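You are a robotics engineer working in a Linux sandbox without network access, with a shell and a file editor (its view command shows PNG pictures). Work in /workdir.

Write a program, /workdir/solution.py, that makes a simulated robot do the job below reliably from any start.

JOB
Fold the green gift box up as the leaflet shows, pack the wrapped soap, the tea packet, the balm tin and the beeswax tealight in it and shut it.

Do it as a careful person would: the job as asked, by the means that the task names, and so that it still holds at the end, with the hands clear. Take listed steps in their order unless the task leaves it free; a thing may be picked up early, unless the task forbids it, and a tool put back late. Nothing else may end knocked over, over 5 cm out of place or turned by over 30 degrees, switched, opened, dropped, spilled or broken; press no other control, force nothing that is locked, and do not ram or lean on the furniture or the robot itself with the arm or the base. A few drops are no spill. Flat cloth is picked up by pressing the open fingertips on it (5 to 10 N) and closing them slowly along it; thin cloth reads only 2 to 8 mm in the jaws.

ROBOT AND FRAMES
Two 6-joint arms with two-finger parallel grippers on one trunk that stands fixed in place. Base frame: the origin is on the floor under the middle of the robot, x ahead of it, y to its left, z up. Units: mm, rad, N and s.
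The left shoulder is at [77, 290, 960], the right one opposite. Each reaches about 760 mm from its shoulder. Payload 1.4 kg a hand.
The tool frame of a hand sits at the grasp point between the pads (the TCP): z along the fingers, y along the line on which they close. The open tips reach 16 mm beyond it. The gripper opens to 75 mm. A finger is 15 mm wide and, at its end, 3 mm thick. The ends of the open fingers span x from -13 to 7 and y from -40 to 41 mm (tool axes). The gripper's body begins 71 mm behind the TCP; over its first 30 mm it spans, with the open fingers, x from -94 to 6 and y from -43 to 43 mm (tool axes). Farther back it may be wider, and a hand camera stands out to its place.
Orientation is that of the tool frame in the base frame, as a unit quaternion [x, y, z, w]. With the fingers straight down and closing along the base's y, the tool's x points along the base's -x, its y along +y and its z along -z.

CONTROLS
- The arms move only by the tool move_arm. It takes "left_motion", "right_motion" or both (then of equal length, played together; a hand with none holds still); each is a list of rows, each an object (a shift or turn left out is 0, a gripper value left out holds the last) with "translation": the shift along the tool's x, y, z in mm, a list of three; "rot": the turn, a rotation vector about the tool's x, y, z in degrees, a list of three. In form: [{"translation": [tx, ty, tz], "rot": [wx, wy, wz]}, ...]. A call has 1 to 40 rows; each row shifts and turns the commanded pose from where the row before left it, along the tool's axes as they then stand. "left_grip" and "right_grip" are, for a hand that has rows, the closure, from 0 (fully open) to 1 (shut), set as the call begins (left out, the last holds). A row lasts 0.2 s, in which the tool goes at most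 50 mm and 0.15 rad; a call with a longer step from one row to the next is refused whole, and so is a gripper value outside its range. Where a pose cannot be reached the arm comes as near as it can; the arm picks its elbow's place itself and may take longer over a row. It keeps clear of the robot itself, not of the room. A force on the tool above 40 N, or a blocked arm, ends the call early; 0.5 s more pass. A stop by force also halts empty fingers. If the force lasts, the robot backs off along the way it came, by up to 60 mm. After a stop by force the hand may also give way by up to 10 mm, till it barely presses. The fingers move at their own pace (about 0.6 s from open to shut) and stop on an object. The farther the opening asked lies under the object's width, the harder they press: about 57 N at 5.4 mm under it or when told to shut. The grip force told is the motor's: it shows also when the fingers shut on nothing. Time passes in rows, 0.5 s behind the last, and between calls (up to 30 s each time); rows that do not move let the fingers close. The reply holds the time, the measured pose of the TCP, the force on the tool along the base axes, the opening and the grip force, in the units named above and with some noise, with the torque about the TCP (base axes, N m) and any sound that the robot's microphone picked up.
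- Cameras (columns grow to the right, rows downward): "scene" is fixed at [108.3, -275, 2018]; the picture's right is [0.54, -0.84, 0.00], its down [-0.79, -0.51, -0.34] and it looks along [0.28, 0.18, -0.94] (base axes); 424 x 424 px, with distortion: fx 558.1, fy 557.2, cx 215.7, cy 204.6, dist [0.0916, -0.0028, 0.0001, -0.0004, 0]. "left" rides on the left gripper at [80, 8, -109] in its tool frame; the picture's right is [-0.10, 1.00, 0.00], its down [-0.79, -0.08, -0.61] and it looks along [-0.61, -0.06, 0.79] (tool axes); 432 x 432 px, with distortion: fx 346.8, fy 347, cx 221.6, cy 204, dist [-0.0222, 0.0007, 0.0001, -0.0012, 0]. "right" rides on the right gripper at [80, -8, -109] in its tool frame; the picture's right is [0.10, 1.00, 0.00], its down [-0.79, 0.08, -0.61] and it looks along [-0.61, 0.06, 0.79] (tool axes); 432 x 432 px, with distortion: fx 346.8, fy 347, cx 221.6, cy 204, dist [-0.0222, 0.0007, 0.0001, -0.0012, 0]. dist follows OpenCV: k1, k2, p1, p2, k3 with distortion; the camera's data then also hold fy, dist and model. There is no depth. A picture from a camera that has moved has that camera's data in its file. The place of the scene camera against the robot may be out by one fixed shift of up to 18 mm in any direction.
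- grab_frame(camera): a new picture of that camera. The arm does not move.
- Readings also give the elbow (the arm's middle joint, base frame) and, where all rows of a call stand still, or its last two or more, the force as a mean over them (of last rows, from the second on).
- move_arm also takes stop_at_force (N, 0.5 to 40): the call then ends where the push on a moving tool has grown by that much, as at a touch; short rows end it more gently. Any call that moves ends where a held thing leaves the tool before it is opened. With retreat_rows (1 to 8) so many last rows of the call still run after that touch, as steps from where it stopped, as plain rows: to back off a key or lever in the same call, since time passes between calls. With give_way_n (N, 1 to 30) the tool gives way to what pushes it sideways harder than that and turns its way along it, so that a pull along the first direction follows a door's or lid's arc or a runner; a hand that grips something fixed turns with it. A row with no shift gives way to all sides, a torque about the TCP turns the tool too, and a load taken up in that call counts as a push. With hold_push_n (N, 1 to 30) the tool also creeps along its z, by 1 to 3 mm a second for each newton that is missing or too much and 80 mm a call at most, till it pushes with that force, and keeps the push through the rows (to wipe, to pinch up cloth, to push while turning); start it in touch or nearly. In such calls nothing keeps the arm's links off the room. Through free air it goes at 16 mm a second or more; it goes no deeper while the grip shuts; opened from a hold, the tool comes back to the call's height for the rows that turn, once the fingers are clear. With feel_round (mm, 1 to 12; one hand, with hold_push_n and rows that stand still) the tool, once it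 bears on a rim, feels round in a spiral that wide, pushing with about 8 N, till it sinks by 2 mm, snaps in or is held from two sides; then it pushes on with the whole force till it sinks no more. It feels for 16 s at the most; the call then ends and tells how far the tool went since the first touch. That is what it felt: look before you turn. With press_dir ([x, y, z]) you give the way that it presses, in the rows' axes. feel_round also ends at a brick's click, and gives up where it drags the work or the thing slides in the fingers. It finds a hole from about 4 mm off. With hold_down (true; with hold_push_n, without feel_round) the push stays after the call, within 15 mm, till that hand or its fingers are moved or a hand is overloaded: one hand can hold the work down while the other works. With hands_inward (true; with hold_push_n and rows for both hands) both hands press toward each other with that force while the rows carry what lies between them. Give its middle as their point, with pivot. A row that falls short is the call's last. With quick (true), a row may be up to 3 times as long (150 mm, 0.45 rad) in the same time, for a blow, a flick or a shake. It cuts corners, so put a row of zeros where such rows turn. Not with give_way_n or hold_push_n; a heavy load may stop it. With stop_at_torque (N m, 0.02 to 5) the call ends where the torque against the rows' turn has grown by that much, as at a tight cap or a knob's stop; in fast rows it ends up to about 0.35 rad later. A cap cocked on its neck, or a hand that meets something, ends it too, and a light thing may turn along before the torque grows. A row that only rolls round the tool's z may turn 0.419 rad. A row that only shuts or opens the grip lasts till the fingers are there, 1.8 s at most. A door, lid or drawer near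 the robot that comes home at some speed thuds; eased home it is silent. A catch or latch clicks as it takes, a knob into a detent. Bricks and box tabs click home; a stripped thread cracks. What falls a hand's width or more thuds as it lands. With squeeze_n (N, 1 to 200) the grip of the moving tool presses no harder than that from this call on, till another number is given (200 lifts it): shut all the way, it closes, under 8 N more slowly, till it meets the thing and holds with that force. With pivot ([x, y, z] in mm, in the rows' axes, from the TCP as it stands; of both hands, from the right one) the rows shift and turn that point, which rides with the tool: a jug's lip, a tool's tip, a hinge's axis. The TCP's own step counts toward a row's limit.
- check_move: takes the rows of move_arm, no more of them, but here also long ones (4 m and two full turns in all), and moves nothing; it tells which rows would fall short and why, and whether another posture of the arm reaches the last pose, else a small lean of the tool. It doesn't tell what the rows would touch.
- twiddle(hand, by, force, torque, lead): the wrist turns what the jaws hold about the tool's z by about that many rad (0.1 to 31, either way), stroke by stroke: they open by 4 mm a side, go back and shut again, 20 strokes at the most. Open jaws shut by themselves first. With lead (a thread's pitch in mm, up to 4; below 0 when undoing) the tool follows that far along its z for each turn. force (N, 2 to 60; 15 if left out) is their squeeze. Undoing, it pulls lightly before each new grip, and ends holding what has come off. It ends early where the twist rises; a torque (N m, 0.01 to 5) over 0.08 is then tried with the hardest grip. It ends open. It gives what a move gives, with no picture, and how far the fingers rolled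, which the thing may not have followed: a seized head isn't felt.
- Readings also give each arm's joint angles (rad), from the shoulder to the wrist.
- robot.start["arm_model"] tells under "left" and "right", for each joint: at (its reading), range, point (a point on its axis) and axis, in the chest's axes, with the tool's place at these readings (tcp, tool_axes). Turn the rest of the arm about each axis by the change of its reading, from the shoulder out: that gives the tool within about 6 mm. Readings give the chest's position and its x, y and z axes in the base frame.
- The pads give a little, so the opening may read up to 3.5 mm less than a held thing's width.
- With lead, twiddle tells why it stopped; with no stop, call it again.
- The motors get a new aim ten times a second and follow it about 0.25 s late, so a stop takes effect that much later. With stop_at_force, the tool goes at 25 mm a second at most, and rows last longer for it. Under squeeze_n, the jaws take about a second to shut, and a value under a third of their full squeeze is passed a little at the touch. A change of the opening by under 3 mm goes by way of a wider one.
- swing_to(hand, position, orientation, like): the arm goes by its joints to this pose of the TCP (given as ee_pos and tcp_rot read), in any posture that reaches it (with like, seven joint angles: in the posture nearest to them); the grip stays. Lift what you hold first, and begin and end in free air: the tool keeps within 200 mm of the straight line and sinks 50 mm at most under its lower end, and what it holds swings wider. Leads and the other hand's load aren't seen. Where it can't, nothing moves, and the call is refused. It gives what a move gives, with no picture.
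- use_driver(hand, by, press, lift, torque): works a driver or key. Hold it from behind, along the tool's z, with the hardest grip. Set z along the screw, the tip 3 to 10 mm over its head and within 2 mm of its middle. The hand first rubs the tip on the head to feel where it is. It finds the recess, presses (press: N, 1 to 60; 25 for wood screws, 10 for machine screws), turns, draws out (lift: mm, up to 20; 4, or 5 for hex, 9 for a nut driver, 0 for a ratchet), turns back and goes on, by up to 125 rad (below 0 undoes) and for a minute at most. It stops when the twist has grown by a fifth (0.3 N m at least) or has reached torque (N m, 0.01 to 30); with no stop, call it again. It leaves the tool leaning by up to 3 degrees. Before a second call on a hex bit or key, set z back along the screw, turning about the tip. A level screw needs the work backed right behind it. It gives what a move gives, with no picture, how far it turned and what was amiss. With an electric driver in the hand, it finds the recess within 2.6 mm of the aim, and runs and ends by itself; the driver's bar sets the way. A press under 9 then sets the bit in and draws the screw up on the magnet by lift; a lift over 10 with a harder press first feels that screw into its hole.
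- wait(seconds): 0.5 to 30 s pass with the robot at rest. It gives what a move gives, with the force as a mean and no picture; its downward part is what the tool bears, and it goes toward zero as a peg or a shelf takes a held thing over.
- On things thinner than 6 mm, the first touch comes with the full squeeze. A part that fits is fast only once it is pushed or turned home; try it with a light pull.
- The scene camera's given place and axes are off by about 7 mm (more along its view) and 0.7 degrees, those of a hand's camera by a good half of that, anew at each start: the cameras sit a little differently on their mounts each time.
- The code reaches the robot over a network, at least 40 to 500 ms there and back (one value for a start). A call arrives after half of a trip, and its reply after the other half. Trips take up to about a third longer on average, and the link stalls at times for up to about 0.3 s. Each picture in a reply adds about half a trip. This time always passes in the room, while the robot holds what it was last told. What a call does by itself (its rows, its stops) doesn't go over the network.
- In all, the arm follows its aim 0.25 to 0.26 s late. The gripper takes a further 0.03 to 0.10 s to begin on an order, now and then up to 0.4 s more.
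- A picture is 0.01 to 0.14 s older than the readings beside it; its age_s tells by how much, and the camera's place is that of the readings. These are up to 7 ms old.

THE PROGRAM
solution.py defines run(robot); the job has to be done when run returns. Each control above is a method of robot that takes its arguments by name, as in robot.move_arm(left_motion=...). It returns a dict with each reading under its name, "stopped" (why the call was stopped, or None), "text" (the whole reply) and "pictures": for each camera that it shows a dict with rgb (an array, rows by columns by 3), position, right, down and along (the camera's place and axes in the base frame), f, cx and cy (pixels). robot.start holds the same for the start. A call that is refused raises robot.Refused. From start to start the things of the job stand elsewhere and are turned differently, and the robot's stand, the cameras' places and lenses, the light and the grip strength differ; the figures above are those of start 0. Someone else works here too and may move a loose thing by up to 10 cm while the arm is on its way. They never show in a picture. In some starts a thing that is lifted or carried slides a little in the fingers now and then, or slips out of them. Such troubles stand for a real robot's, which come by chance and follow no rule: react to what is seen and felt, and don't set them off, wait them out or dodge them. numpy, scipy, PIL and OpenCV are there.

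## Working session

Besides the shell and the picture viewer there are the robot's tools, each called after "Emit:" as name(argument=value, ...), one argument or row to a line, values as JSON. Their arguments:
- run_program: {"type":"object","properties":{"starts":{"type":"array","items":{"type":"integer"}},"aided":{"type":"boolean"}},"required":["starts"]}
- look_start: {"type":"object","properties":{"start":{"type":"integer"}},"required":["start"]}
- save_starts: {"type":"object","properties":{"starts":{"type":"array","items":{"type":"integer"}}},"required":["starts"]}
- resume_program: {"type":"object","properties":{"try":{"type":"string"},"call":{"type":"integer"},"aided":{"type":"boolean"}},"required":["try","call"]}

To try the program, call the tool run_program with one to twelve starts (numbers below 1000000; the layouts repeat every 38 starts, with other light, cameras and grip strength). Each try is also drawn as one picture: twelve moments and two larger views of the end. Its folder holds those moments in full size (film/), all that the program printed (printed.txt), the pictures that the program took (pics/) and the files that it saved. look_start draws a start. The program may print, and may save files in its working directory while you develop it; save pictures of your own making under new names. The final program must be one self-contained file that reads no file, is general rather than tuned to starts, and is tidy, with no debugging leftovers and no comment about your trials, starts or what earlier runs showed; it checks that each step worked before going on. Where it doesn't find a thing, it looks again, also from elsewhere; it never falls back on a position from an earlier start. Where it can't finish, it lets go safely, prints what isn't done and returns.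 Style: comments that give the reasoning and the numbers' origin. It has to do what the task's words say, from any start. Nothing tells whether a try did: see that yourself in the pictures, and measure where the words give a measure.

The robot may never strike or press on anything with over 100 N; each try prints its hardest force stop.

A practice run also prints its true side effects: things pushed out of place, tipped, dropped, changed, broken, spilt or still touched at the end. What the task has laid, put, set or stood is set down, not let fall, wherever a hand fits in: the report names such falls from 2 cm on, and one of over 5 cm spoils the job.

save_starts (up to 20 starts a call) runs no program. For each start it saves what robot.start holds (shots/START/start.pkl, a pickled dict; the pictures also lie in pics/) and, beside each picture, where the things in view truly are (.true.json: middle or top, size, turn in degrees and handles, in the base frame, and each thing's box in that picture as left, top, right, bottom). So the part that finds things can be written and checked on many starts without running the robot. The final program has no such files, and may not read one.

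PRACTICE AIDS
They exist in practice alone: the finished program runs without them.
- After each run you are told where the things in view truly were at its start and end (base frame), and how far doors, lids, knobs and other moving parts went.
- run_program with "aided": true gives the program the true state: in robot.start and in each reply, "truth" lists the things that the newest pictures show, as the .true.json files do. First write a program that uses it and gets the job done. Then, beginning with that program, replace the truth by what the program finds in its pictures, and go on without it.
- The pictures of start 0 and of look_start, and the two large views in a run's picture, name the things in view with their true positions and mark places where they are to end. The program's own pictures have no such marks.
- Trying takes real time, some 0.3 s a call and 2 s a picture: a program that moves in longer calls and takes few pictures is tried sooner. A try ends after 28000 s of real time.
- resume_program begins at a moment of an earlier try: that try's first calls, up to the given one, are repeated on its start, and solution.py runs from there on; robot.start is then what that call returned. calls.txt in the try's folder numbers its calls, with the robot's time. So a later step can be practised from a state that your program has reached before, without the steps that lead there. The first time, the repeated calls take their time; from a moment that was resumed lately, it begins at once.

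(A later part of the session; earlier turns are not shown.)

```bash
cd /workdir; cat dev/rig.py dev/plan.py
```

```text
import pickle
from scipy.spatial.distance import cdist
np.set_printoptions(precision=1,suppress=True,linewidth=200)
HANDS=('left','right');OTHER={'left':'right','right':'left'}
SAG=np.array([0,.04,0,.3,.2,0])*D;BL=np.array([.24,.08,.05,.05,.08,.09])*D;FR=np.array([8,22,18,15,16,16])*1e-3
KP=np.array([80,80,80,10,10,10.]);TIP=np.array([0,0,16.])
CAMP={'right':np.array([80,-8,-109.]),'left':np.array([80,8,-109.])}
class Trouble(Exception): pass
def grav(h,q):
    p,R,P,A=fk(h,q,True)
    ms=[(1.47,(P[1]+P[2])/2,1),(0.98,(P[2]+P[3])/2,2),(0.47,(P[3]+P[4])/2,3),(0.4,P[4]+R[:,2]*20,4),(0.75,P[4]+R@[5,0,80],5)]
    return np.array([sum(m*9.81e-3*((c[0]-P[j][0])*A[j][1]-(c[1]-P[j][1])*A[j][0]) for m,c,k in ms if k>=j) for j in range(6)])
def _hand_balls(op,s):
    L=[]
    def seg(a,b,n,r0,r1=None):
        for t in np.linspace(0,1,n): L.append(np.r_[np.array(a)*(1-t)+np.array(b)*t,r0+((r1 or r0)-r0)*t])
    for k in(1,-1):
        seg((0,k*(op/2+2),11),(-3,k*(op/2+5),-45),6,5,11)
        seg((-12,k*(op/2+3),2),(-80,k*(op/2+10),-58),7,5,14)
        seg((-12,k*44,-72),(-76,k*44,-72),4,18)
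    seg((-12,0,-72),(-76,0,-72),4,20)
    seg((-44,0,-100),(-44,0,-166),4,32)
    seg((80,8*s,-109),(80,8*s,-109),1,20)
    seg((60,6*s,-107),(0,0,-105),4,10)
    return np.array(L)
_HB={}
def balls(h,q,op=0):
    key=(h,int(op/5+.5)*5)
    if key not in _HB: _HB[key]=_hand_balls(key[1],SIDE[h])
    p,R,P,A=fk(h,q[:6],True);H=_HB[key].copy();H[:,:3]=H[:,:3]@R.T+p
    t=np.linspace(0,1,7)[:,None]
    return np.vstack([H,np.c_[P[4]+(P[3]-P[4])*t[::3],[34]*3],np.c_[P[3]+(P[2]-P[3])*t,[36]*7]])
FAR=np.r_[_hand_balls(0,1)[:,2]<-15,[True]*10]
def gap(a,b): return (cdist(a[:,:3],b[:,:3])-a[:,3:]-b[:,3]).min()
def cloud_gap(a,c): return (cdist(a[:,:3],c).min(1)-a[:,3]).min()
def body_gap(a):
    e=np.maximum(np.c_[a[:,0]-160,np.abs(a[:,1])-420,a[:,2]-860],0)
    return (np.linalg.norm(e,axis=1)-a[:,3]).min()
def down(pitch=0,yaw=0,roll=0): return Rz(yaw*D)@Ry(np.pi-pitch*D)@Rz(roll*D)
def tipat(t,R,off=TIP,F=None):
    off=np.asarray(off,float)
    return (np.asarray(t,float)-R@off,R)+(() if F is None else (np.asarray(F,float),off))
def strain(J,push): return max(np.abs(push[3])/0.108,np.abs(push).max()/0.15,np.linalg.norm(J[:3]@push)/102,np.linalg.norm(J[3:]@push)/0.29)
class Arm:
    def __init__(s,h,r,cal=None):
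        s.h=h;s.held=None;s.off=np.zeros(6);s.base=np.zeros(6);s.cam=np.zeros(6)
        if cal: s.off,s.base,s.cam=[np.array(cal[k]) for k in('off','base','cam')]
        s.o=np.array([60,300*SIDE[h],960.]);s.read(r);s.qc=s.q.copy();s.qd=s.q.copy();s.dir=np.zeros(6);s.bias=np.zeros(6)
    def read(s,r):
        s.pr=np.array(r[s.h+'_ee_pos']);s.Rr=Rot.from_quat(r[s.h+'_tcp_rot']).as_matrix()
        s.q=np.array(r[s.h+'_joint angles'])[JI];s.op=r[s.h+'_opening'];s.F=np.array(r[s.h+'_force']);s.M=np.array(r[s.h+'_torque'])
    def true(s,q,lag=0):
        p,R=fk(s.h,q+s.off+SAG*grav(s.h,q)+BL*lag);B=rotv(s.base[3:])
        return s.o+B@(p-s.o)+s.base[:3],B@R
    def rough(s,p,R,*_):
        B=rotv(s.base[3:]);q,m=ik(s.h,s.o+(np.asarray(p,float)-s.o-s.base[:3])@B,B.T@R)
        return q,min(m,(q-s.off-QMIN).min(),(QMAX-q+s.off).min())
    def motor(s,p,R):
        q,m=s.rough(p,R);q=q-s.off
        return q-SAG*grav(s.h,q),m
    def world(s,q,op=None):
        a=balls(s.h,q,s.op if op is None else op);a[:,:3]=s.o+(a[:,:3]-s.o)@rotv(s.base[3:]).T+s.base[:3];return a
    def now(s): return s.world(s.q+s.off)
    def pose(s): return s.true(s.q,np.clip((s.q-s.qc)/(0.6*FR),-1,1))
    def aim(s): return s.true(s.qd)
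    def target(s,p,R,F=None,off=TIP,F2=np.zeros(3),off2=TIP):
        q,m=s.motor(p,R)
        for k in range(20):
            if m>=0.04: break
            t=p+R@off;R=rotv(unit(np.cross(t-s.o,EZ))*D)@R;p=t-R@off;q,m=s.motor(p,R)
        else: raise Trouble('%s arm cannot reach %s (%.2f)'%(s.h,p,m))
        push=np.zeros(6)
        if F is not None:
            J=jac(s.h,q);push=(J[:3].T@(F+F2)+J[3:].T@(np.cross(R@off,F)+np.cross(R@off2,F2)))/1000/KP
            push/=max(1,strain(J,push))
        return np.r_[q,push]
    def most(s,p,R,F,off=TIP):
        J=jac(s.h,s.rough(p,R)[0]);return 1/strain(J,(J[:3].T@F+J[3:].T@np.cross(R@off,F))/1000/KP)
    def rows(s,qs):
        out=[]
        for qd in qs:
            push=qd[6:] if len(qd)>6 else np.zeros(6);qd=qd[:6]
            s.dir=np.clip(s.dir+(qd-s.qd)/0.002,-1,1);s.qd=qd
            qc=np.clip(qd+(FR+BL)*s.dir+s.bias+push,QMIN+0.03,QMAX-0.03)
            p0,R0=fk(s.h,s.qc);p,R=fk(s.h,qc);w=logR(R0.T@R)
            f=max(1,np.linalg.norm(p-p0)/49,np.linalg.norm(w)/0.147)
            if f>1: qc=s.qc+(qc-s.qc)/f*0.98;p,R=fk(s.h,qc);w=logR(R0.T@R)
            out.append({'translation':(R0.T@(p-p0)).tolist(),'rot':(w/D).tolist()});s.qc=qc
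        return out
class Rig:
    def __init__(s,robot,start=None):
        s.robot=robot;s.r=s.last=robot.start;s.log=[];s.n=0;s.box=None
        s.arm={h:Arm(h,s.r,CAL.get((start,h))) for h in HANDS}
        s.home={h:s.arm[h].rough([290,330*SIDE[h],960],down(5,0))[0] for h in HANDS}
        if RESUME:
            for h,v in RESUME['arms'].items(): s.arm[h].qc,s.arm[h].qd,s.arm[h].dir,s.arm[h].bias=map(np.array,v)
            s.box=Box(*RESUME['box']);s.n=RESUME['n']
    def take(s,r,tag=''):
        s.n+=1;s.last=r
        if 'left_ee_pos' in r:
            s.r=r
            for a in s.arm.values(): a.read(r)
        s.log.append(dict(n=s.n,tag=tag,r={k:v for k,v in r.items() if k!='pictures'},pics=r.get('pictures'),qc={h:a.qc for h,a in s.arm.items()},pose={h:a.pose() for h,a in s.arm.items()},
            arms={h:[v.tolist() for v in(a.qc,a.qd,a.dir,a.bias)] for h,a in s.arm.items()},box=s.box and (s.box.p.tolist(),s.box.yaw,dict(s.box.ang))))
        return r
    def playq(s,paths,grip=None,**kw):
        n=max(len(v) for v in paths.values());paths={h:v+[v[-1]]*(n-len(v)) for h,v in paths.items()}
        for i in range(0,n,40):
            a={h+'_motion':s.arm[h].rows(v[i:i+40]) for h,v in paths.items()}
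            if i==0: a.update({h+'_grip':g for h,g in(grip or {}).items()})
            r=s.take(s.robot.move_arm(**a,**kw),'move')
            if 'out of reach' in r['text']: raise Trouble([x for x in r['text'].split('\n') if 'out of reach' in x][0])
            if r['stopped']:
                print(s.n,'STOPPED',r['stopped'])
                for h in HANDS:
                    a=s.arm[h];a.qc=ik(h,a.pr,a.Rr)[0];a.qd=a.qc.copy();a.dir[:]=0;a.bias[:]=0
                return False
        return True
    def play(s,h,poses,g=None,**kw): return s.playq({h:[s.arm[h].target(*w) for w in poses]},None if g is None else {h:g},**kw)
    def line(s,h,p,R=None,step=25,start=None):
        p0,R0=start or s.arm[h].aim();R=R0 if R is None else R;p=np.array(p,float);w=logR(R0.T@R)
        n=int(max(1,np.ceil(np.linalg.norm(p-p0)/step),np.ceil(np.linalg.norm(w)/0.1)))
        return [(p0+(p-p0)*k/n,R0@rotv(w*k/n)) for k in range(1,n+1)]
    def go(s,h,p,R=None,step=25,g=None,**kw): return s.play(h,s.line(h,p,R,step),g,**kw)
    def jrows(s,h,q0,q1):
        F=[fk(h,q0+(q1-q0)*k) for k in np.linspace(0,1,9)]
        n=int(np.ceil(max(max(np.linalg.norm(a[0]-b[0])/40,np.linalg.norm(logR(a[1].T@b[1]))/0.125) for a,b in zip(F,F[1:]))*8+1e-6))
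        return [q0+(q1-q0)*k/(n+.4) for k in range(1,n+1)]+[q0+(q1-q0)*(n+.3)/(n+.4),q1]
    def room(s,h,qs,op,cloud=None,other=None,tips=False):
        """least clearance (mm, beyond what is needed) along joint readings qs"""
        m=99
        for q,cloud in zip(qs,cloud if isinstance(cloud,list) else [cloud]*len(qs)):
            a=s.arm[h].world(q,op);m=min(m,body_gap(a)-12)
            if other is not None: m=min(m,gap(a,other)-30)
            if not tips: a=a[FAR]
            m=min(m,(a[:,2]-a[:,3]).min()-TABLE-3)
            if cloud is not None: m=min(m,cloud_gap(a,cloud)-2)
        return m
    def rate(s,h,poses,op,cloud=None,other=None,floor=-99):
        qs=[];m=99
        for w in poses:
            q,x=s.arm[h].rough(*w);qs.append(q);m=min(m,(x-0.08)*120)
            if m<min(0,floor) or m<-5: return m-50
        return min(m,s.room(h,qs,op,cloud,other))
    def travel(s,h,p=None,R=None,g=None):
        A=s.arm[h];q0=A.qd+A.off;q1=s.home[h] if p is None else A.target(p,R)[:6]+A.off
        cloud=s.box and s.box.cloud();other=s.arm[OTHER[h]].now();op=max(A.op,0 if g is None else 75*(1-g))
        def up(q,dz):
            p,R=fk(h,q);v=A.o-p;v[2]=0
            for back in(0,30,60,100):
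                u,m=ik(h,p+EZ*dz+unit(v)*back,R)
                if m>0.08: return u
            return q
        best=None
        for via in([],[up(q0,70),up(q1,70)],[up(q0,140),up(q1,140)],[up(q0,90),s.home[h],up(q1,90)],[s.home[h]]):
            Q=[q0]+via+[q1];qs=[a+(b-a)*k for a,b in zip(Q,Q[1:]) for k in np.linspace(0,1,2+int(np.abs(b-a).max()/0.1))]
            ends=min(s.room(h,[q0,q1],op,cloud,other,True),15);m=s.room(h,qs,op,cloud,other,True)
            if best is None or m>best[0]+2: best=(m,Q)
            if m>=ends-2: break
        m,Q=best;A.bias[:]=0
        O=s.arm[OTHER[h]]
        if m<0 and p is not None and not O.held and np.abs(O.qd+O.off-s.home[O.h]).max()>0.05:
            s.travel(O.h);return s.travel(h,p,R,g)
        if m<0: print('travel',h,'tight %.0f'%m)
        Q=[A.qd]+[q-A.off for q in Q[1:]]
        return s.playq({h:[q for a,b in zip(Q,Q[1:]) for q in s.jrows(h,a,b)]},None if g is None else {h:g})
    def settle(s,h,w,tol=1.5,its=3,gain=0.8): s.settle_all({h:w},tol,its,gain)
    def settle_all(s,goals,tol=1.5,its=3,gain=0.8):
        for it in range(its):
            rows={}
            for h,w in goals.items():
                a=s.arm[h];t=a.target(*w);q=t[:6];pp,RR=a.pose();e=q-a.motor(pp,RR)[0]
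                if np.linalg.norm(pp+RR@TIP-w[0]-w[1]@TIP)<tol and np.linalg.norm(logR(RR.T@w[1]))<0.015: continue
                big=np.abs(e)>0.003;new=np.where(big,np.sign(e),a.dir)
                lead=a.qc-a.q-t[6:];load=np.where(np.abs(lead)>FR,lead-FR*np.sign(lead),0)
                qc=np.where(big,a.q+t[6:]+load+e*gain+FR*new,a.qc)
                a.dir=new;a.qd=q;a.bias=qc-q-t[6:]-(FR+BL)*new;rows[h]=[t]*2
            if not rows or not s.playq(rows): break
    def sync(s,h):
        A=s.arm[h];s.take(s.robot.swing_to(hand=h,position=s.r[h+'_ee_pos'],orientation=s.r[h+'_tcp_rot'],like=s.r[h+'_joint angles']),'sync') if (q:=ik(h,A.pr,A.Rr)[0]) is not None else 0
        A.qc=q;A.qd=q.copy();A.dir[:]=0;A.bias[:]=0;print('sync',h,(A.q-q)*1000)
    def grab(s,c): return s.take(s.robot.grab_frame(camera=c),'grab '+c)
    def save(s): pickle.dump(s.log,open('log.pkl','wb'))
    def T(s): return {TRUE.get(n,n):t for t in s.last['truth'] for n in[t['name'].replace('green gift box ','')]}
    def angs(s,*names):
        T=s.T();return ' '.join('%s %s'%(n,T[n]['now']) for n in (names or PANELS) if n in T and (names or abs(T[n]['now'])>1.5))
    def know(s,*cams):
        for c in cams or ('scene',):
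            s.grab(c);T=s.T();b=T.get('green gift box')
            if b: s.box.place(b['centre'],b['yaw'])
            s.box.ang.update({TRUE[n]:t['now'] for l in s.log[-3:] for t in l['r'].get('truth',[]) for n in[t['name'].replace('green gift box ','')] if n in TRUE})
        print(s.n,'box',s.box.p[:2],s.box.yaw,b and b['tilt'],' '.join('%s %.0f'%(n,a) for n,a in s.box.ang.items() if abs(a)>1.5))
from scipy.spatial import cKDTree
WRIST=np.array([44,0,166.3])
def solve(h,p,R):
    """ik for arrays of poses: joint angles, margin, joint points, joint axes"""
    s=SIDE[h];o=np.array([60,300*s,960.]);w=p-R@WRIST-o;yaw=np.arctan2(w[...,1],w[...,0])
    er=np.stack([np.cos(yaw),np.sin(yaw),0*yaw],-1);ey=np.cross(EZ,er)
    M0,M1,M2=(er[...,None]*R).sum(-2),(ey[...,None]*R).sum(-2),R[...,2,:]
    e=np.arcsin(np.clip(-M1[...,2],-1,1));a=np.arctan2(M0[...,2],M2[...,2])%(2*np.pi);ca,sa=np.cos(a),np.sin(a)
    roll=np.arctan2(np.cos(e)*M1[...,0]+np.sin(e)*(sa*M0[...,0]+ca*M2[...,0]),ca*M0[...,0]-sa*M2[...,0])
    r=np.hypot(w[...,0],w[...,1])-20-74*sa;z=w[...,2]-74*ca;L=np.hypot(r,z)
    el=np.arccos(np.clip((L*L-L1*L1-L2*L2)/(2*L1*L2),-1,1));q1=np.arctan2(r,z)-np.arctan2(L2*np.sin(el),L1+L2*np.cos(el))
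    q=np.stack([-s*yaw,q1,el-A2,a-q1-el+A2,np.pi/2-s*e,-s*roll],-1)
    d=lambda t:er*np.sin(t)[...,None]+EZ*np.cos(t)[...,None]
    P=np.stack([o+0*er,o+20*er,o+20*er+L1*d(q1),o+w-74*d(a),o+w,o+w],-2)
    return q,(512-L)/100,P,np.stack([-s*EZ+0*er,ey,ey,ey,-s*d(a+np.pi/2),-s*R[...,2]],-2)
class Poses:
    """a table of poses of one arm, options by steps"""
    def __init__(s,A,table,op):
        s.p,s.R=[np.array([[w[i] for w in row] for row in table]) for i in(0,1)];B=rotv(A.base[3:])
        q,far,P,s.axes=solve(A.h,A.o+(s.p-A.o-A.base[:3])@B,B.T@s.R);s.P=A.o+(P-A.o)@B.T+A.base[:3]
        s.free=np.minimum(np.minimum(np.minimum(q,q-A.off)-QMIN,QMAX-np.maximum(q,q-A.off)).min(-1),far)
        H=_hand_balls(op,SIDE[A.h]);t=np.linspace(0,1,7)[:,None];P=s.P[...,None,:]
        s.c=np.concatenate([H[:,:3]@np.swapaxes(s.R,-1,-2)+s.p[...,None,:],P[...,4,:,:]+(P[...,3,:,:]-P[...,4,:,:])*t[::3],P[...,3,:,:]+(P[...,2,:,:]-P[...,3,:,:])*t],-2)
        s.r=np.r_[H[:,3],[34]*3,[36]*7]
    def margin(s,cloud):
        c=s.c;e=np.maximum(np.stack([c[...,0]-160,np.abs(c[...,1])-420,c[...,2]-860],-1),0)
        m=np.minimum((s.free-0.08)*120,(np.linalg.norm(e,axis=-1)-s.r).min(-1)-12)
        m=np.minimum(m,(c[...,2]-s.r)[...,FAR].min(-1)-TABLE-3).min(-1);ok=m>-5
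        if cloud is not None and ok.any():
            d=cKDTree(cloud).query(c[ok][...,FAR,:],distance_upper_bound=65)[0]-s.r[FAR]-2;m[ok]=np.minimum(m[ok],d.min((-1,-2)))
        return m
    def near(s,cloud):
        """least room of the fingers' ends"""
        return (cKDTree(cloud).query(s.c[...,~FAR,:],distance_upper_bound=65)[0]-s.r[~FAR]).min((-1,-2))
    def most(s,F):
        arm=np.cross(s.axes,(s.p+s.R@TIP)[...,None,:]-s.P);push=arm@F/1000/KP
        return 1/np.max([np.abs(push[...,3])/0.108,np.abs(push).max(-1)/0.15,np.linalg.norm((arm*push[...,None]).sum(-2),axis=-1)/102,np.linalg.norm((s.axes*push[...,None]).sum(-2),axis=-1)/0.29],0)
def holds_of(b,h,points,cloud):
    A=b.arm[h];opts=[(need,t,down(pit,np.arctan2(*(t-A.o)[1::-1])/D+da,roll),pit*.05+abs(da)*.02) for need,t in points for pit in(10,18,25,32,40,48) for da in(0,-30,30,-60,60) for roll in(0,45,-45,90,-90)]
    T=Poses(A,[[tipat(t,R),tipat(t+EZ*50,R)] for _,t,R,_ in opts],0);m=T.margin(cloud);N=np.minimum(T.most(-EZ)[:,0],20)
    cost=np.array([o[3] for o in opts])+40*np.maximum(0,1-N/[o[0] for o in opts]);keep=np.argsort(cost-np.minimum(m,15))[:200]
    return [opts[i][1:3] for i in keep],m[keep],cost[keep],T.c[keep,0],T.r
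def plan_pair(b,options,op,points,cloud,swept,extra=None,hands=HANDS):
    """options: (cost, poses, what)"""
    best=(-99,);cost=np.array([o[0] for o in options])
    for h in hands:
        T=Poses(b.arm[h],[o[1] for o in options],op);m=T.margin(cloud);order=[i for i in np.argsort(cost-np.minimum(m,15))[:40] if m[i]>-5]
        if not order: continue
        holds,mh,ch,C,r=holds_of(b,OTHER[h],points,swept);ts=np.array([t for t,_ in holds])
        for i in order:
            if min(m[i],15)-cost[i]<best[0]: break
            v=np.minimum(mh,min(m[i],15))-cost[i]-ch-(extra(options[i][2],ts) if extra else 0);j=np.nonzero(v>best[0])[0]
            if not len(j): continue
            g=((cdist(C[j].reshape(-1,3),T.c[i].reshape(-1,3))-np.tile(T.r,T.c.shape[1])).min(1).reshape(len(j),-1)-r).min(1)-30
            v=v[j]-np.maximum(0,np.minimum(mh[j],min(m[i],15))-g);k=v.argmax()
            if v[k]>best[0]: best=(v[k],np.array([m[i],mh[j[k]],g[k]]),h,options[i][2],*holds[j[k]])
    return best
def pair(b,*a,**k):
    best=plan_pair(b,*a,**k)
    if DRY: raise Trouble(best)
    if best[0]<-25 or best[1].min()<-8: raise Trouble('no way to reach %s'%(best[:2],))
    print('pair %.0f'%best[0],best[2],best[1],best[3],(best[4]-b.box.p)@b.box.R,'pitch %.0f'%(np.arccos(-best[5][2,2])/D))
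    return best[2:]
DRY=False
```

```bash
cd /workdir; cat dev/skills.py
```

```text
from scipy.optimize import brentq
LEN={'side':49.6,'wing':42,'flap':41.5,'top':55.3,'fron':50.5}
def bend(B,name): return B.ang[name]+(B.ang['inner'] if name=='top' else 0)
def straddle(u,sg,lean,tilt):
    """tool pointing down and closing along u; lean turns it about u, tilt lifts the finger on the +u side"""
    return rotv(np.cross(u,EZ)*tilt*D)@rotv(u*lean*D)@np.column_stack([np.cross(sg*u,-EZ),sg*u,-EZ])
def corner(R): return -5*np.clip(R[2,0]/0.1,-1,1)
def spots(name): return {'side':(0,-35,35),'wing':(0,-15,15),'flap':(0,-35,35),'top':(0,),'fron':(0,)}[name[:4]]
class Bridge:
    def __init__(s,b,name,hands=HANDS,top=28):
        s.b,s.name,s.top=b,name,top;s.L=LEN[name[:4]];c,s.u,_=b.box.crease(name);s.k=np.cross(s.u,EZ)
        s.op=75 if s.L>45 else 70;s.d=s.op+1.5-s.L*np.cos(bend(b.box,name)*D)-(4.5 if s.L>45 else 6.5);best=[];cloud=b.box.cloud([name])
        opts=[(e,sg,lean) for e in spots(name) for sg in(1,-1) for lean in(0,15,-15,25,-25,35,-35)];table=[]
        for e,s.sg,s.lean in opts: s.H=c+s.k*e;s.H[2]=TABLE;table.append([s.W(0),s.W(top,o=62),s.W(0,50)])
        for h in hands:
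            T=Poses(b.arm[h],table,70);m=T.margin(cloud);N=T.most(-EZ)[:,:2].min(1)
            best+=[(min(x,15)-abs(o[2])*.1-abs(o[0])*.05+min(n,24)*1.5,x,n,h,o) for x,n,o in zip(m,N,opts)]
        _,m,n,s.h,(e,s.sg,s.lean)=max(best);s.H=c+s.k*e;s.H[2]=TABLE;s.A=b.arm[s.h];print('bridge',name,s.h,'margin %.0f N %.0f'%(m,n),e,s.sg,s.lean)
    def W(s,tilt,z=0,F=None,o=None):
        R=straddle(s.u,s.sg,s.lean,tilt)
        return tipat(s.H-s.u*s.d+EZ*(3+z),R,[corner(straddle(s.u,s.sg,s.lean,0)),-s.sg*((o or s.op)/2+1.5),16],None if F is None else -EZ*F)
    def r(s,tag):
        b,A=s.b,s.A;p,R=A.pose();f=[p+R@[s.W(0,0,1)[3][0],k*s.sg*A.op/2,16]-s.H for k in(-1,1)]
        s.M=(A.M+np.cross(p-s.H-f[0],A.F)/1000)@s.k
        print('  %d %s in %.0f/%.0f out %.0f/%.0f tilt %.1f op %.1f M %.2f'%(b.n,tag,f[0]@s.u,f[0][2],f[1]@s.u,f[1][2],np.arcsin(s.sg*R[2,1])/D,A.op,s.M),b.angs(*(('front','top','inner') if s.name in('top','front') else (s.name,))))
    def tilt(s,t,sq=None,g=None,o=None,N=None,rate=3):
        o0,N0=s.o,s.N;s.o=o or s.A.op;s.N=N or N0;n=int(max(3,abs(t-s.t)/rate))
        s.b.play(s.h,[s.W(s.t+(t-s.t)*k,0,N0+(s.N-N0)*k,o0+(s.o-o0)*k) for k in np.arange(1,n+1)/n],g,**({'squeeze_n':sq} if sq else {}));s.t=t
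    def run(s,N=24):
        b,h,W,A=s.b,s.h,s.W,s.A;s.N=N;s.t=t0=-np.arcsin(3/s.op)/D-0.3;s.o=s.op;g=1-s.op/75
        if b.room(h,[A.rough(*W(t,z))[0] for t,z in((0,0),(35,0),(0,60))],s.op,None,b.arm[OTHER[h]].now())<15: b.travel(OTHER[h])
        b.travel(h,*W(t0,50),g=g);b.grab(h);b.go(h,*W(t0,8),step=12);b.settle(h,W(t0,6))
        b.play(h,[W(t0,z) for z in(4,2,0,-2,-3)]+[W(t0,0,N*f) for f in(.25,.5,.75,1,1)]);s.r('down')
        for k in range(4):
            if s.M<0.6: break
            s.tilt(s.t+0.5);s.r('rock')
        t0=s.t;ok=False
        for i,top in enumerate((s.top-6,s.top,s.top,s.top)):
            s.tilt(t0,13,1,o=A.op-6,N=24);s.tilt(t0);s.r('squeezed');s.tilt(top);s.r('tilted');ok=A.op>s.L-6
            s.o=A.op;s.tilt(top,200,g,o=s.op)
            if not ok or i==3: break
            s.tilt(t0,rate=4,N=20);p,R=A.pose();e=p+R@W(t0,0,1)[3]-(s.H-s.u*s.d);e[2]=0;s.H=s.H+e*.7
        b.play(h,[W(s.t,0,s.N*f) for f in(.6,.3,0)]+[W(s.t,z) for z in(10,30,50,70)]);A.bias[:]=0
        return ok
def press(b,h,t,R,N=20):
    A=b.arm[h];off=[corner(R),0,16];W=lambda z,F=None:tipat(t+EZ*z,R,off,F)
    if b.room(h,[A.rough(*W(z))[0] for z in(0,50)],0,None,b.arm[OTHER[h]].now())<10: b.travel(OTHER[h])
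    b.travel(h,*W(50),g=1);N=min(N,A.most(*W(0),-EZ));b.play(h,[W(z) for z in(38,26,16,10,6,3,0,-2)])
    while not b.play(h,[W(0,-EZ*N*f) for f in(.2,.4,.6,.8,1)]): N*=.8
    A.held=W,N;print('  hold %.0f'%N,A.F)
def unpress(b,h):
    W,N=b.arm[h].held;b.arm[h].held=None;b.play(h,[W(0,-EZ*N*f) for f in(.6,.3,0)]+[W(z) for z in(10,30,50,70)])
def hold_points(B,name):
    if name[:4]=='wing': P=[(18,x*(1 if name[4]=='+' else -1),y) for x in(-32,) for y in(140,165,195,225)]
    elif name=='flap': P=[(18,x,y) for x in(-25,0,25) for y in(148,160)]
    elif name[:4]=='side': P=[(18,x,y) for x in(-45,0,45) for y in(-50,0,50)]+[(23,0,95),(23,0,-95)]
    elif name=='top': P=[(15,0,0),(15,0,25),(18,0,95),(20,0,140)]
    elif name=='front': P=[(max(15,750/(69-y)),x,y) for x in(-35,0,35) for y in(-10,5,20)]
    elif name=='roll': P=[(14,0,30),(18,0,95),(19,0,110)]
    elif B.ang['front']>80: return [(10,B.at(x,-65,53)) for x in(-50,0,50)]+[(10,B.at(x,-20,3)) for x in(-40,40)]
    else: P=[(10,0,y) for y in(10,95,-95,170,220)]
    return [(n,B.at(x,y,3)) for n,x,y in P]
YIELD={'side':170,'wing':150,'flap':200,'top':220,'fron':230}
def overfold(b,name,end=146):
    B=b.box;L=LEN[name[:4]];c,u,_=B.crease(name);k=np.cross(u,EZ);t0=bend(B,name);r=L-11;V=YIELD[name[:4]]/L;H=max(6.5,V/.7+1)
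    kin=('front','top','inner') if name in('top','front') else (name,)
    def tip(th,dep):
        if th<=90: return np.array([L*np.cos(th*D)+1,L*np.sin(th*D)-dep])
        return r*np.array([np.cos((th-2.5)*D),np.sin((th-2.5)*D)])
    def W(v,o,F=None):
        e,sg,lean,tilt=o;R=straddle(u,sg,lean,tilt)
        return tipat(c+k*e+u*v[0]+EZ*v[1],R,[corner(straddle(u,sg,lean,0)),-sg*2,16],F)
    dep=min(11,L*np.sin(t0*D)-1);pre=tip(t0,dep)+[14,1];ths=[t0,max(t0,60),min(100,end),end]
    work=[(abs(lean)*.1+abs(e)*.04+abs(tilt+5)*.2,[W(pre+[0,50],o),W(pre,o)]+[W(tip(t,dep),o) for t in ths[1:]],o) for e in spots(name) for sg in(1,-1) for lean in(0,15,-15,30,-30) for tilt in((-20,-10,-3,6) if t0>7 else (-10,-3,4,10)) for o in[(e,sg,lean,tilt)]]
    def aside(o,ts):
        w=c+k*o[0]+u*L-ts;return 60*np.maximum(0,np.abs(w@k)/(w@u)-.12)
    h,o,t,R=pair(b,work,0,hold_points(B,name),B.cloud(kin),np.vstack([B.bent({name:t}).cloud() for t in ths]),aside);A=b.arm[h]
    def where():
        p,R=A.pose();v=p+R@W(pre,o,EZ)[3]-c;return np.array([v@u,v[2]])
    def say(tag): print('  %d'%b.n,tag,'tip',where(),b.angs(*kin),b.T().get('green gift box',{}).get('centre'))
    w=c+k*o[0]+u*L-t;u2=u+k*(w@k)/(w@u)
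    rad=lambda th:u2*np.cos(th*D)+EZ*np.sin(th*D);tan=lambda th:rad(th+90)
    press(b,OTHER[h],t,R);b.travel(h,*W(pre+[0,50],o),g=1);b.grab(h);b.go(h,*W(pre+[0,4],o),step=12);b.settle(h,W(pre+[0,3],o),2.5)
    if t0<7:
        top=55 if name=='top' else 40
        for attempt in range(3):
            b.play(h,[W([L+10,z],o) for z in(1,-1,-3)]+[W([L+x,-1.5],o,-EZ*4-u2*f) for x,f in((10,0),(7,1),(4,2),(1,2),(1,4),(1,H),(1,H))]);x=where()[0];say('edge')
            up=lambda th:W(tip(th,1.5)+[x-L-1,0],o,-rad(th)*H+tan(th)*V*min(1,th/12))
            b.play(h,[up(th) for th in np.arange(0,top+1,4.)]+[up(top)]);v=where()-[x-L-1,0];say('lift');ok=abs(np.linalg.norm(v)-L)<6
            b.play(h,[W(tip(top,1.5)+[x-L-1,0],o,tan(top)*V*f-rad(top)*H*f*f) for f in(.6,.3,0)]+[W(tip(top,1.5)+[dx,0],o) for dx in(10,22)]+b.line(h,*W([L+12,3],o),10,W(tip(top,1.5)+[22,0],o)))
            b.settle(h,W([L+12,2],o),2);say('back')
            if ok: break
        t0=13;dep=L*np.sin(t0*D)-1
    push=lambda th:W(tip(th,dep),o,tan(th)*V*min(1,(th-t0)/20)-rad(th)*4.5*np.clip((85-th)/45,0,1))
    th=t0;b.play(h,b.line(h,*W(tip(t0,dep),o),step=5)+[W(tip(t0,dep),o,-u*f) for f in(1.5,3,4.5,4.5)]);say('touch')
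    for goal in(40,65,100,130,end):
        if goal<=th or goal>end: continue
        b.play(h,[push(x) for x in np.linspace(th,goal,2+int((goal-th)/7))[1:]]);th=goal
        if th>70: b.settle(h,push(th),1.5 if th==end else 4,5 if th==end else 1)
        say('aim %s'%tip(th,dep))
    A.bias[:]=0;b.play(h,[W(tip(x,dep),o,tan(x)*V*max(0,1-(end-x)/50)) for x in np.arange(end-5,end-70,-10)]+[W(tip(end-70,dep)+[8,z],o) for z in(20,45)]);unpress(b,OTHER[h])
def ear_pose(B,name,al,o,z=0):
    """pinch on an ear that stands at al; o: camera side, lean in the ear's plane, lean of the side wall"""
    sg,lean,inw,first=o;side='side'+name[-1];sx=1 if name[-1]=='+' else -1;sy=-1 if name[0]=='f' else 1
    lim=np.degrees(np.arcsin(min(1,2.5/max(59*np.sin(max(al,0)*D),1))))
    R,t=B.bent({side:90+min(inw,lim),name:al}).frame(name)
    up=np.array([sx,0,0.]);out=np.array([0,sy,0.]);zt=-(up*np.cos(lean*D)+out*np.sin(lean*D))
    T=Rz(sx*sy*max(first-al,0)*D)@R@tool_R(zt,out*sg);p=t+R@(np.array([sx*116,sy*(65.7+(45 if sg>0 else 36)),1.5]))
    return tipat(p-T[:,2]*z,T)
def ear(b,name,end=150):
    B=b.box;side='side'+name[-1];a0=B.ang[name];als=np.linspace(a0,end,6)
    work=[(abs(ln)*.1+abs(inw+2)*.2+max(first-a0,0)*.1,[ear_pose(B,name,a0,o,50)]+[ear_pose(B,name,a,o) for a in als]+[ear_pose(B,name,85,o,50)],o) for sg in(1,-1) for ln in(0,12,24,36,-12,-24) for inw in(-2,) for first in(-30,10,25) for o in[(sg,ln,inw,first)]]
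    h,o,t,R=pair(b,work,20,hold_points(B,name),B.cloud([name]),np.vstack([B.bent({name:a}).cloud() for a in als]));A=b.arm[h];W=lambda a,z=0:ear_pose(B,name,a,o,z)
    press(b,OTHER[h],t,R);b.travel(h,*W(a0,50),g=.4);b.grab(h);b.settle(h,W(a0,35),3);b.go(h,*W(a0),step=10);b.settle(h,W(a0),2)
    b.play(h,[W(a0)]*4,1,squeeze_n=40);print('  %d pinched'%b.n,A.op,b.angs(name,side));al=a0
    for goal in(45,90,end):
        if goal<al+10: continue
        b.play(h,[W(a) for a in np.linspace(al,goal,2+int((goal-al)/6))[1:]]);al=goal;b.settle(h,W(al),3,2 if al==end else 1)
        print('  %d'%b.n,goal,(A.pose()[0]-W(al)[0])@B.R,'op',A.op,'M',A.M[2],b.angs(name,side))
    b.grab(h);A.bias[:]=0;b.play(h,[W(a) for a in np.arange(end-6,87,-6)]);b.play(h,[W(88)]*3+[W(88,z) for z in(10,25,45,60)],.7,squeeze_n=200);unpress(b,OTHER[h])
def drag(b,xy,yaw,N=8):
    B=b.box;dy=(yaw-B.yaw+180)%360-180;d=np.r_[xy,TABLE]-B.p;at=lambda k:Box(B.p+d*k,B.yaw+dy*k,B.ang)
    spot=lambda k,y:at(k).at(0,y,3)
    def W(h,k,o,z=0,F=None,lead=0):
        y,pit,roll=o;t=spot(k,y);w=t-b.arm[h].o;R=down(pit,np.arctan2(w[1],w[0])/D,roll);return tipat(t+EZ*z+lead,R,[corner(R),0,16],F)
    ys={1:(150,190,225),-1:(-95,-30,20) if B.ang['front']<5 else (-15,15)};best=(-99,)
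    for end in(1,-1):
        S=[]
        for h,e in zip(HANDS,(end,-end)):
            opts=[(y,pit,roll) for y in ys[e] for pit in(5,20,35,45) for roll in(0,45,-45,90,-90)]
            T=[Poses(b.arm[h],[[W(h,k,o),W(h,k,o,50)] for o in opts],0) for k in(0,.5,1)]
            m=np.min([t.margin(at(k).cloud()) for t,k in zip(T,(0,.5,1))],0);v=np.minimum(m,15)-[o[1]*.2+abs(o[2])*.01 for o in opts]
            S.append([(v[i],opts[i],[np.c_[t.c[i,0],t.r] for t in T]) for i in np.argsort(-v)[:20]])
        for v0,o0,c0 in S[0]:
            for v1,o1,c1 in S[1]:
                if min(v0,v1)>best[0]: best=max(best,(min(v0,v1,min(map(gap,c0,c1))-45),o0,o1))
    print('drag',best)
    if best[0]<-15: raise Trouble('no way to drag')
    O=dict(zip(HANDS,best[1:]));lead={h:np.zeros(3) for h in HANDS}
    for h in HANDS:
        if b.room(h,[b.arm[h].rough(*W(h,0,O[h],60))[0]],0,None,b.arm[OTHER[h]].now())<10: b.travel(OTHER[h])
        b.travel(h,*W(h,0,O[h],60),g=1)
    def both(steps):
        F=lambda h,k:unit(spot(k+.01,O[h][0])-spot(k,O[h][0])+1e-6)*N*.5
        b.playq({h:[b.arm[h].target(*W(h,k,O[h],z,F(h,k)*pull-EZ*N*f,lead[h]*pull)) for k,z,f,pull in steps] for h in HANDS})
    def miss(h,k):
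        p,R=b.arm[h].pose();return (spot(k,O[h][0])-p-R@W(h,k,O[h],0,EZ)[3])*[1,1,0]
    both([(0,z,0,0) for z in(46,34,22,14,8,4,1,-2)]+[(0,0,f,0) for f in(.4,.8,1)]);e0={h:miss(h,0) for h in HANDS}
    n=int(max(np.linalg.norm(spot(1,o[0])-spot(0,o[0])) for o in O.values())/6)+2;ks=np.arange(n+1)/n
    for part in [ks[i:i+10] for i in range(0,n+1,10)]+[[1,1,1]]*3:
        both([(k,0,1,1) for k in part]);err={h:miss(h,part[-1])-e0[h] for h in HANDS};print('  drag',err)
        if part[-1]==1 and max(np.linalg.norm(e) for e in err.values())<6: break
        for h in HANDS: lead[h]=np.clip(lead[h]+err[h]*.7,-30,30)
    both([(1,0,f,f*f) for f in(.7,.4,.1)]+[(1,z,0,0) for z in(10,30,50,70)]);B.place(xy,yaw)
def roll_in(b):
    B=b.box;c,u,_=B.crease('front');t0=B.ang['front'];L=50.5
    def W(v,o,lean=33,op=75,F=None):
        sg,ln=o;R=straddle(u,sg,ln,-lean)
        return tipat(c+u*v[0]+EZ*v[1],R,[corner(straddle(u,sg,ln,0)),sg*op/2,16],F)
    z0=L*np.sin(t0*D)-8
    def tip(th):
        z=z0+(38-z0)*(th-t0)/(90-t0);return np.array([z/np.tan(th*D)+1.5/np.sin(th*D),z])
    pre=tip(t0)+[24,0]
    work=[(abs(ln)*.1,[W(pre+[0,70],o),W(pre,o),W(tip(t0),o),W(tip(60),o),W(tip(90),o),W([2,12],o,0)],o) for sg in(1,-1) for ln in(0,15,-15,25,-25) for o in[(sg,ln)]]
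    h,o,t,R=pair(b,work,50,hold_points(B,'roll'),B.cloud(['front','top','inner']),B.cloud());A=b.arm[h]
    def say(tag):
        p,R=A.pose();f=[p+R@[0,k*o[0]*A.op/2,16]-c for k in(1,-1)];print('  %d %s O %.0f/%.0f I %.0f/%.0f op %.1f'%(b.n,tag,f[0]@u,f[0][2],f[1]@u,f[1][2],A.op),b.angs('front','top','inner','fear+','fear-','back'),[x for x in b.last['text'].split('\n') if 'sound' in x or 'hear' in x or 'click' in x])
    press(b,OTHER[h],t,R);b.travel(h,*W(pre+[0,70],o),g=0);b.grab(h);b.go(h,*W(pre,o),step=12);b.settle(h,W(pre,o),2.5);say('pre')
    push=lambda th:W(tip(th),o,F=(-u-EZ*(th-t0)/100)*6.5*(th-t0)/(90-t0))
    b.play(h,b.line(h,*W(tip(t0),o),step=5));th=t0;say('touch')
    for goal in(65,90):
        b.play(h,[push(x) for x in np.linspace(th,goal,2+int((goal-th)/7))[1:]]);th=goal
        if th>70: b.settle(h,push(th),2,3)
        say('up %d'%th)
    b.grab('scene');z0=tip(90)[1];op=36
    b.play(h,[W([1,z0],o,33,75+(op-75)*f,-u*6.5-EZ*2) for f in(.2,.55,.9,1,1)],1-op/75);say('narrowed')
    if A.op>op+4: raise Trouble('caught')
    def low():
        p,R=A.pose();return (p+R@[0,-o[0]*A.op/2,16]-c)[2]
    A.bias[:]=0;N=3;ln=33;z=low()
    for k in range(14):
        N=min(N+2.5,22);ln=max(0,ln-8);za=max(12,min(z0,z-12-op*np.sin(ln*D)))
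        b.play(h,[W([1,za],o,ln,op,-u*3-EZ*N)]*3);zn=low();say('down N %.0f'%N)
        if zn<z-4: N-=2.5
        z=zn
        if z<17: break
    else: raise Trouble('stuck')
    b.grab(h)
    A.bias[:]=0;b.play(h,[W([1.5,12],o,0,op+(9-op)*f) for f in(.15,.4,.65,.9,1,1,1)],1,squeeze_n=25);say('squeezed');b.grab(h)
    b.play(h,[W([1.5,12],o,0,9)]*4,1,squeeze_n=200);say('hard')
    b.play(h,[W([1.5+8*f,12],o,0,9+16*f) for f in(.5,1,1)],1-25/75);say('opened');b.play(h,[W([9.5,z],o,0,25) for z in(25,45,70,90)]);unpress(b,OTHER[h])

def plane(B,name):
    c,u,_=B.crease(name);return c,u,np.cross(u,EZ)
def raise_lid(b):
    """the flap, pinched, takes the lid up and round the back crease"""
    B=b.box;G=dict(B.ang);kin=('back','lid','flap','wing+','wing-');c,u,k=plane(B,'back')
    def bent(f,top=128):
        back=G['back']+(88-G['back'])*f;lid=G['lid']+(18-G['lid'])*min(1,3*f);return {'back':back,'lid':lid,'flap':min(G['flap'],top-back-lid)}
    def W(f,o,z=0,F=None):
        sg,lean,top,e=o;R,t=B.bent(bent(f,top)).frame('flap');T=R@tool_R([np.sin(lean*D),-np.cos(lean*D),0],[sg,0,0])
        return tipat(t+R@[e,276,1.5]-T[:,2]*z,T,[0,0,0],F)
    fs=[0,.3,.65,1];work=[(abs(lean)*.05-(top-120)*.3+abs(e)*.05,[W(0,o,50)]+[W(f,o) for f in fs]+[W(.55,o,50)],o) for sg in(1,-1) for lean in(0,15,-15,30,-30,45,-45) for top in(120,112,104) for e in(0,-25,25) for o in[(sg,lean,top,e)]]
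    h,o,t,R=pair(b,work,25,[((8*138+250)/(69+y)*1.5,B.at(x,y,3)) for x in(-25,0,25) for y in(25,35,45)],B.cloud(kin),np.vstack([B.bent(bent(f)).cloud() for f in fs]),lambda o,ts:np.abs((ts-B.p)@B.R[:,0]-o[3])*.15);A=b.arm[h]
    def say(tag,f): print('  %d'%b.n,tag,'miss',(A.pose()[0]-W(f,o)[0])@B.R,'op',A.op,b.angs('back','lid','flap'),b.T().get('green gift box',{}).get('centre'))
    press(b,OTHER[h],t,R,24);b.travel(h,*W(0,o,50),g=.65);b.settle(h,W(0,o,35),3);b.go(h,*W(0,o),step=10);b.settle(h,W(0,o),3)
    b.play(h,[W(0,o)]*4,1,squeeze_n=200);say('pinched',0);f0=0
    def pull(f,T=9):
        out=unit(W(f,o)[0]-c);return W(f,o,0,out*T*min(1,6*f)+np.cross(k,out)*1.5*f)
    for f in(.25,.5,.75,1):
        b.play(h,[pull(x) for x in np.linspace(f0,f,7)[1:]]);f0=f;say('f',f)
    b.grab('scene');say('top',1)
    b.play(h,[pull(f,9*max(0,f-.7)/.3) for f in np.arange(.95,.54,-.05)]);b.play(h,[W(.55,o)]*3+[W(.55,o,z) for z in(12,28,45,65)],.65);unpress(b,OTHER[h])
def behind(B,o,v,lam,op=0,F=None):
    """hand leaning back by lam, the tip of its lower finger at v = (y, z) of the box"""
    sg,lean=o;u=B.R[:,1];return tipat(B.at(0,*v),straddle(u,sg,lean,-lam),[0,sg*op/2,16],F)
def side_view(B,name,y,**ang):
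    R,t=B.bent(ang).frame(name);return ((t+R@[0,y,-1]-B.p)@B.R)[1:]
LEANS=[(sg,lean) for sg in(1,-1) for lean in(0,15,-15,30,-30)]
def stand_back(b):
    """closed fingers lift the lid by its flap, go under it and push the back wall upright"""
    B=b.box;G=dict(B.ang);kin=('back','lid','flap','wing+','wing-');u=B.R[:,1];flat=G['back']+G['lid']<14
    G0={'back':10,'lid':8} if flat else G
    bent=lambda f:{'back':G0['back']+(93-G0['back'])*f,'lid':G0['lid']+(20-G0['lid'])*min(1,2*f)}
    lifted=lambda f:{'back':G['back']+(32-G['back'])*f,'lid':G['lid']+(20-G['lid'])*f}
    W=lambda f,o,out=0,F=None:behind(B,o,side_view(B,'lid',165-25*min(1,2*f),**bent(f))+[out,out*.1],62-10*f,0,F)
    E=lambda f,o,out=0,F=None:behind(B,o,side_view(B,'flap',256,**lifted(f))+[out,0],55,0,F)
    work=[(abs(o[1])*.1,[W(0,o,90),W(0,o),W(.5,o),W(1,o)]+([E(0,o,40),E(1,o)] if flat else []),o) for o in LEANS]
    h,o,t,R=pair(b,work,0,[(1100/(69+y),B.at(x,y,3)) for x in(-20,0,20) for y in(-20,-5,10)],B.cloud(kin),np.vstack([B.bent(bent(f)).cloud() for f in(0,.5,1)]));A=b.arm[h]
    def say(tag): print('  %d'%b.n,tag,'tip',(lambda p,R:((p+R@TIP-B.p)@B.R)[1:])(*A.pose()),b.angs('back','lid','flap','bear+','bear-'),b.T().get('green gift box',{}).get('centre'))
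    press(b,OTHER[h],t,R)
    if flat:
        w=E(0,o,45);b.travel(h,w[0]+EZ*50,w[1],g=1);b.go(h,*w,step=12);b.settle(h,E(0,o,40),2.5);b.go(h,*E(0,o),step=8);say('flap')
        def up(f):
            a=52*f*D;return E(f,o,0,-(u*np.cos(a)+EZ*np.sin(a))*3.5+(EZ*np.cos(a)-u*np.sin(a))*1.5*min(1,4*f))
        for fs in(np.linspace(0,.5,8),np.linspace(.5,1,7)):
            b.play(h,[up(f) for f in fs]);say('lift')
        b.play(h,[up(f) for f in(.85,.7,.55,.45)]+[E(.4,o,x) for x in(10,25,45)]);say('let go');b.go(h,*W(0,o,125),step=12)
    else:
        w=W(0,o,160);b.travel(h,w[0]+EZ*40,w[1],g=1);b.go(h,*w)
    b.grab('scene');say('behind');b.go(h,*W(0,o,70),step=12);b.play(h,[W(.25*k,o,70*(1-k)+30*k*(1-k)) for k in np.linspace(0,1,9)]);say('under');f0=.25
    push=lambda f:W(f,o,0,(EZ*(1-f)-u*(.3+f))*3)
    for f in(.5,.75,1):
        b.play(h,[push(x) for x in np.linspace(f0,f,5)[1:]]);f0=f;say('f')
    b.settle(h,push(1),3,2);say('up');A.bias[:]=0;b.play(h,[W(f,o) for f in(.85,.7,.55,.45)]+[W(.4,o,x) for x in(20,45,70,100)]);unpress(b,OTHER[h])
def shut(b):
    B=b.box;G=dict(B.ang);u=B.R[:,1];f2=lambda y,z:u*y+EZ*z
    def L(o,back,lid,r,lam,F=(0,0),N=0,out=0):
        sg,lean=o;v=side_view(B,'lid',118+r,back=back,lid=lid)+[out,out*.3]
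        return tipat(B.at(0,*v),straddle(u,sg,lean,-lam),[0,-sg*38.5,16],f2(*F))+(-u*N,np.array([0,sg*37.5,16]))
    def T(o,lid,Fz=3.5,N=0):
        """upper finger on the lid, lower one behind the back wall"""
        r=brentq(lambda r:np.linalg.norm(side_view(B,'lid',118+r,back=90,lid=lid)-[71,39])-76,40,90);v=side_view(B,'lid',118+r,back=90,lid=lid)-[71,39]
        return L(o,90,lid,r,np.arctan2(v[1],-v[0])/D,(0,-Fz),N)
    def Rh(o,y,z,tilt,F=(0,0)): return tipat(B.at(0,y,z),straddle(u,*o,tilt),[0,o[0]*3,16],f2(*F))
    best=(-99,)
    for h in HANDS:
        V=Poses(b.arm[h],[[L(o,G['back'],G['lid'],85,48,out=50),L(o,G['back'],G['lid'],85,48),L(o,90,15,85,48),T(o,63),T(o,76),T(o,90)] for o in LEANS],75);m=V.margin(None)
        U=Poses(b.arm[OTHER[h]],[[Rh(o,-55,58,4),Rh(o,-53,40,12),Rh(o,-71,45,35),Rh(o,-105,80,0)] for o in LEANS],0);n=U.margin(None);ball=lambda T,i,k:np.c_[T.c[i,k],T.r]
        best=max([best]+[(min(m[i],n[j],gap(ball(V,i,3),ball(U,j,0))-30,gap(ball(V,i,4),ball(U,j,1))-30,15)-abs(o[1])*.2-abs(p[1])*.2,h,o,p,m[i],n[j]) for i,o in enumerate(LEANS) for j,p in enumerate(LEANS)])
    print('shut',best);_,h,o,p=best[:4];r=OTHER[h];A,C=b.arm[h],b.arm[r]
    if DRY: raise Trouble(best)
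    def say(tag):
        f=lambda X,off:(lambda p,R:((p+R@off-B.p)@B.R)[1:])(*X.pose());x=b.T().get('green gift box',{}).get('centre')
        print('  %d'%b.n,tag,'upper',f(A,[0,-o[0]*(A.op/2+1),16]),'lower',f(A,[0,o[0]*A.op/2,16]),'tuck',f(C,[0,p[0]*3,16]),b.angs('back','lid','flap'),x and (x-B.p)@B.R,*[x for x in b.last['text'].split('\n') if 'heard' in x])
    def both(steps,**k): return b.playq({h:[A.target(*x) for x,_ in steps],r:[C.target(*y) for _,y in steps]},**k)
    b.travel(r,*Rh(p,-100,80,35)[:2],g=1);b.go(r,*Rh(p,-76,45,35)[:2],step=12);b.settle(r,Rh(p,-72,45,35),2);C.held=True
    w=L(o,G['back'],G['lid'],85,48,out=50);b.travel(h,w[0]+EZ*20,w[1],g=0);b.go(h,*w[:2]);b.go(h,*L(o,G['back'],G['lid'],85,48)[:2],step=12);say('touch')
    mix=lambda a,c,n:[np.array(a)+(np.array(c)-a)*k/n for k in range(1,n+1)]
    both([(L(o,bk,ld,85,48,(-1.5*f,-1.5*f)),Rh(p,-71,45,35,(f,0))) for bk,ld,f in mix((G['back'],G['lid'],0),(90,15,1),10)]);say('wall')
    both([(L(o,90,ld,rr,lam,(-2,-fz)),Rh(p,-71,45,35,(2,0))) for ld,rr,lam,fz in mix((15,85,48,2),(42,72,42,3.5),7)]);say('42');C.bias[:]=0
    both([(L(o,90,42,72,42,(-f,-3.5)),Rh(p,y,z,t)) for f,y,z,t in mix((1,-71,45,35),(0,-115,70,25),4)]);say('free')
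    both([(T(o,ld),Rh(p,-115,z,t)) for ld,z,t in mix((45,70,25),(63,80,0),6)]);say('63')
    edge=lambda ph:side_view(B,'flap',287.5,back=90,lid=63,flap=ph)-[0,12]
    e=edge(G['flap']);b.settle_all({h:T(o,63),r:Rh(p,e[0]-12,e[1],0)},2);say('before');b.grab(r);b.grab('scene')
    both([(T(o,63,3.5,F),Rh(p,e[0]-d,e[1],0,(F,0))) for d,F in((8,0),(4,0),(0,1),(0,2))]);say('touch')
    def tuck(ph):
        F=min(6,2+(ph-G['flap'])/7);return T(o,63,3,F),Rh(p,*edge(ph),4*(ph-G['flap'])/55,(F,0))
    for a,c in((G['flap'],78),(78,108)):
        both([tuck(ph) for ph in np.linspace(a,c,6)[1:]]);say('fold %s'%edge(c))
    b.settle_all(dict(zip((h,r),tuck(108))),2,3);say('settled');b.grab(r);e=edge(108)
    both([(T(o,ld,fz,5),Rh(p,y,z,t,(5,-1))) for ld,fz,y,z,t in mix((63,3,e[0],e[1],4),(75,7,-52,36,12),7)]);say('down')
    both([(T(o,ld,fz,N),Rh(p,y,z,12,(N,0))) for ld,fz,N,y,z in mix((75,9,5,-52,36),(82,13,2,-57,50),5)]);say('slip')
    both([(T(o,ld,13,N),Rh(p,y,z,12)) for ld,N,y,z in mix((82,2,-57,50),(86,0,-100,90),5)]);say('out')
    A.bias[:]=0;C.held=None;b.play(h,[T(o,90,N) for N in(12,14,16,16,16)]);say('shut');b.grab('scene');w=T(o,90)
    b.play(h,[T(o,90,N) for N in(10,5,0)]+[(w[0]+EZ*z+u*z/3,w[1]) for z in(5,12,25)]);say('lifted');b.play(h,[(w[0]+EZ*z+u*z/3,w[1]) for z in(45,70,100)]);say('clear')
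    b.take(b.robot.wait(seconds=10));b.grab('scene');say('later')
```

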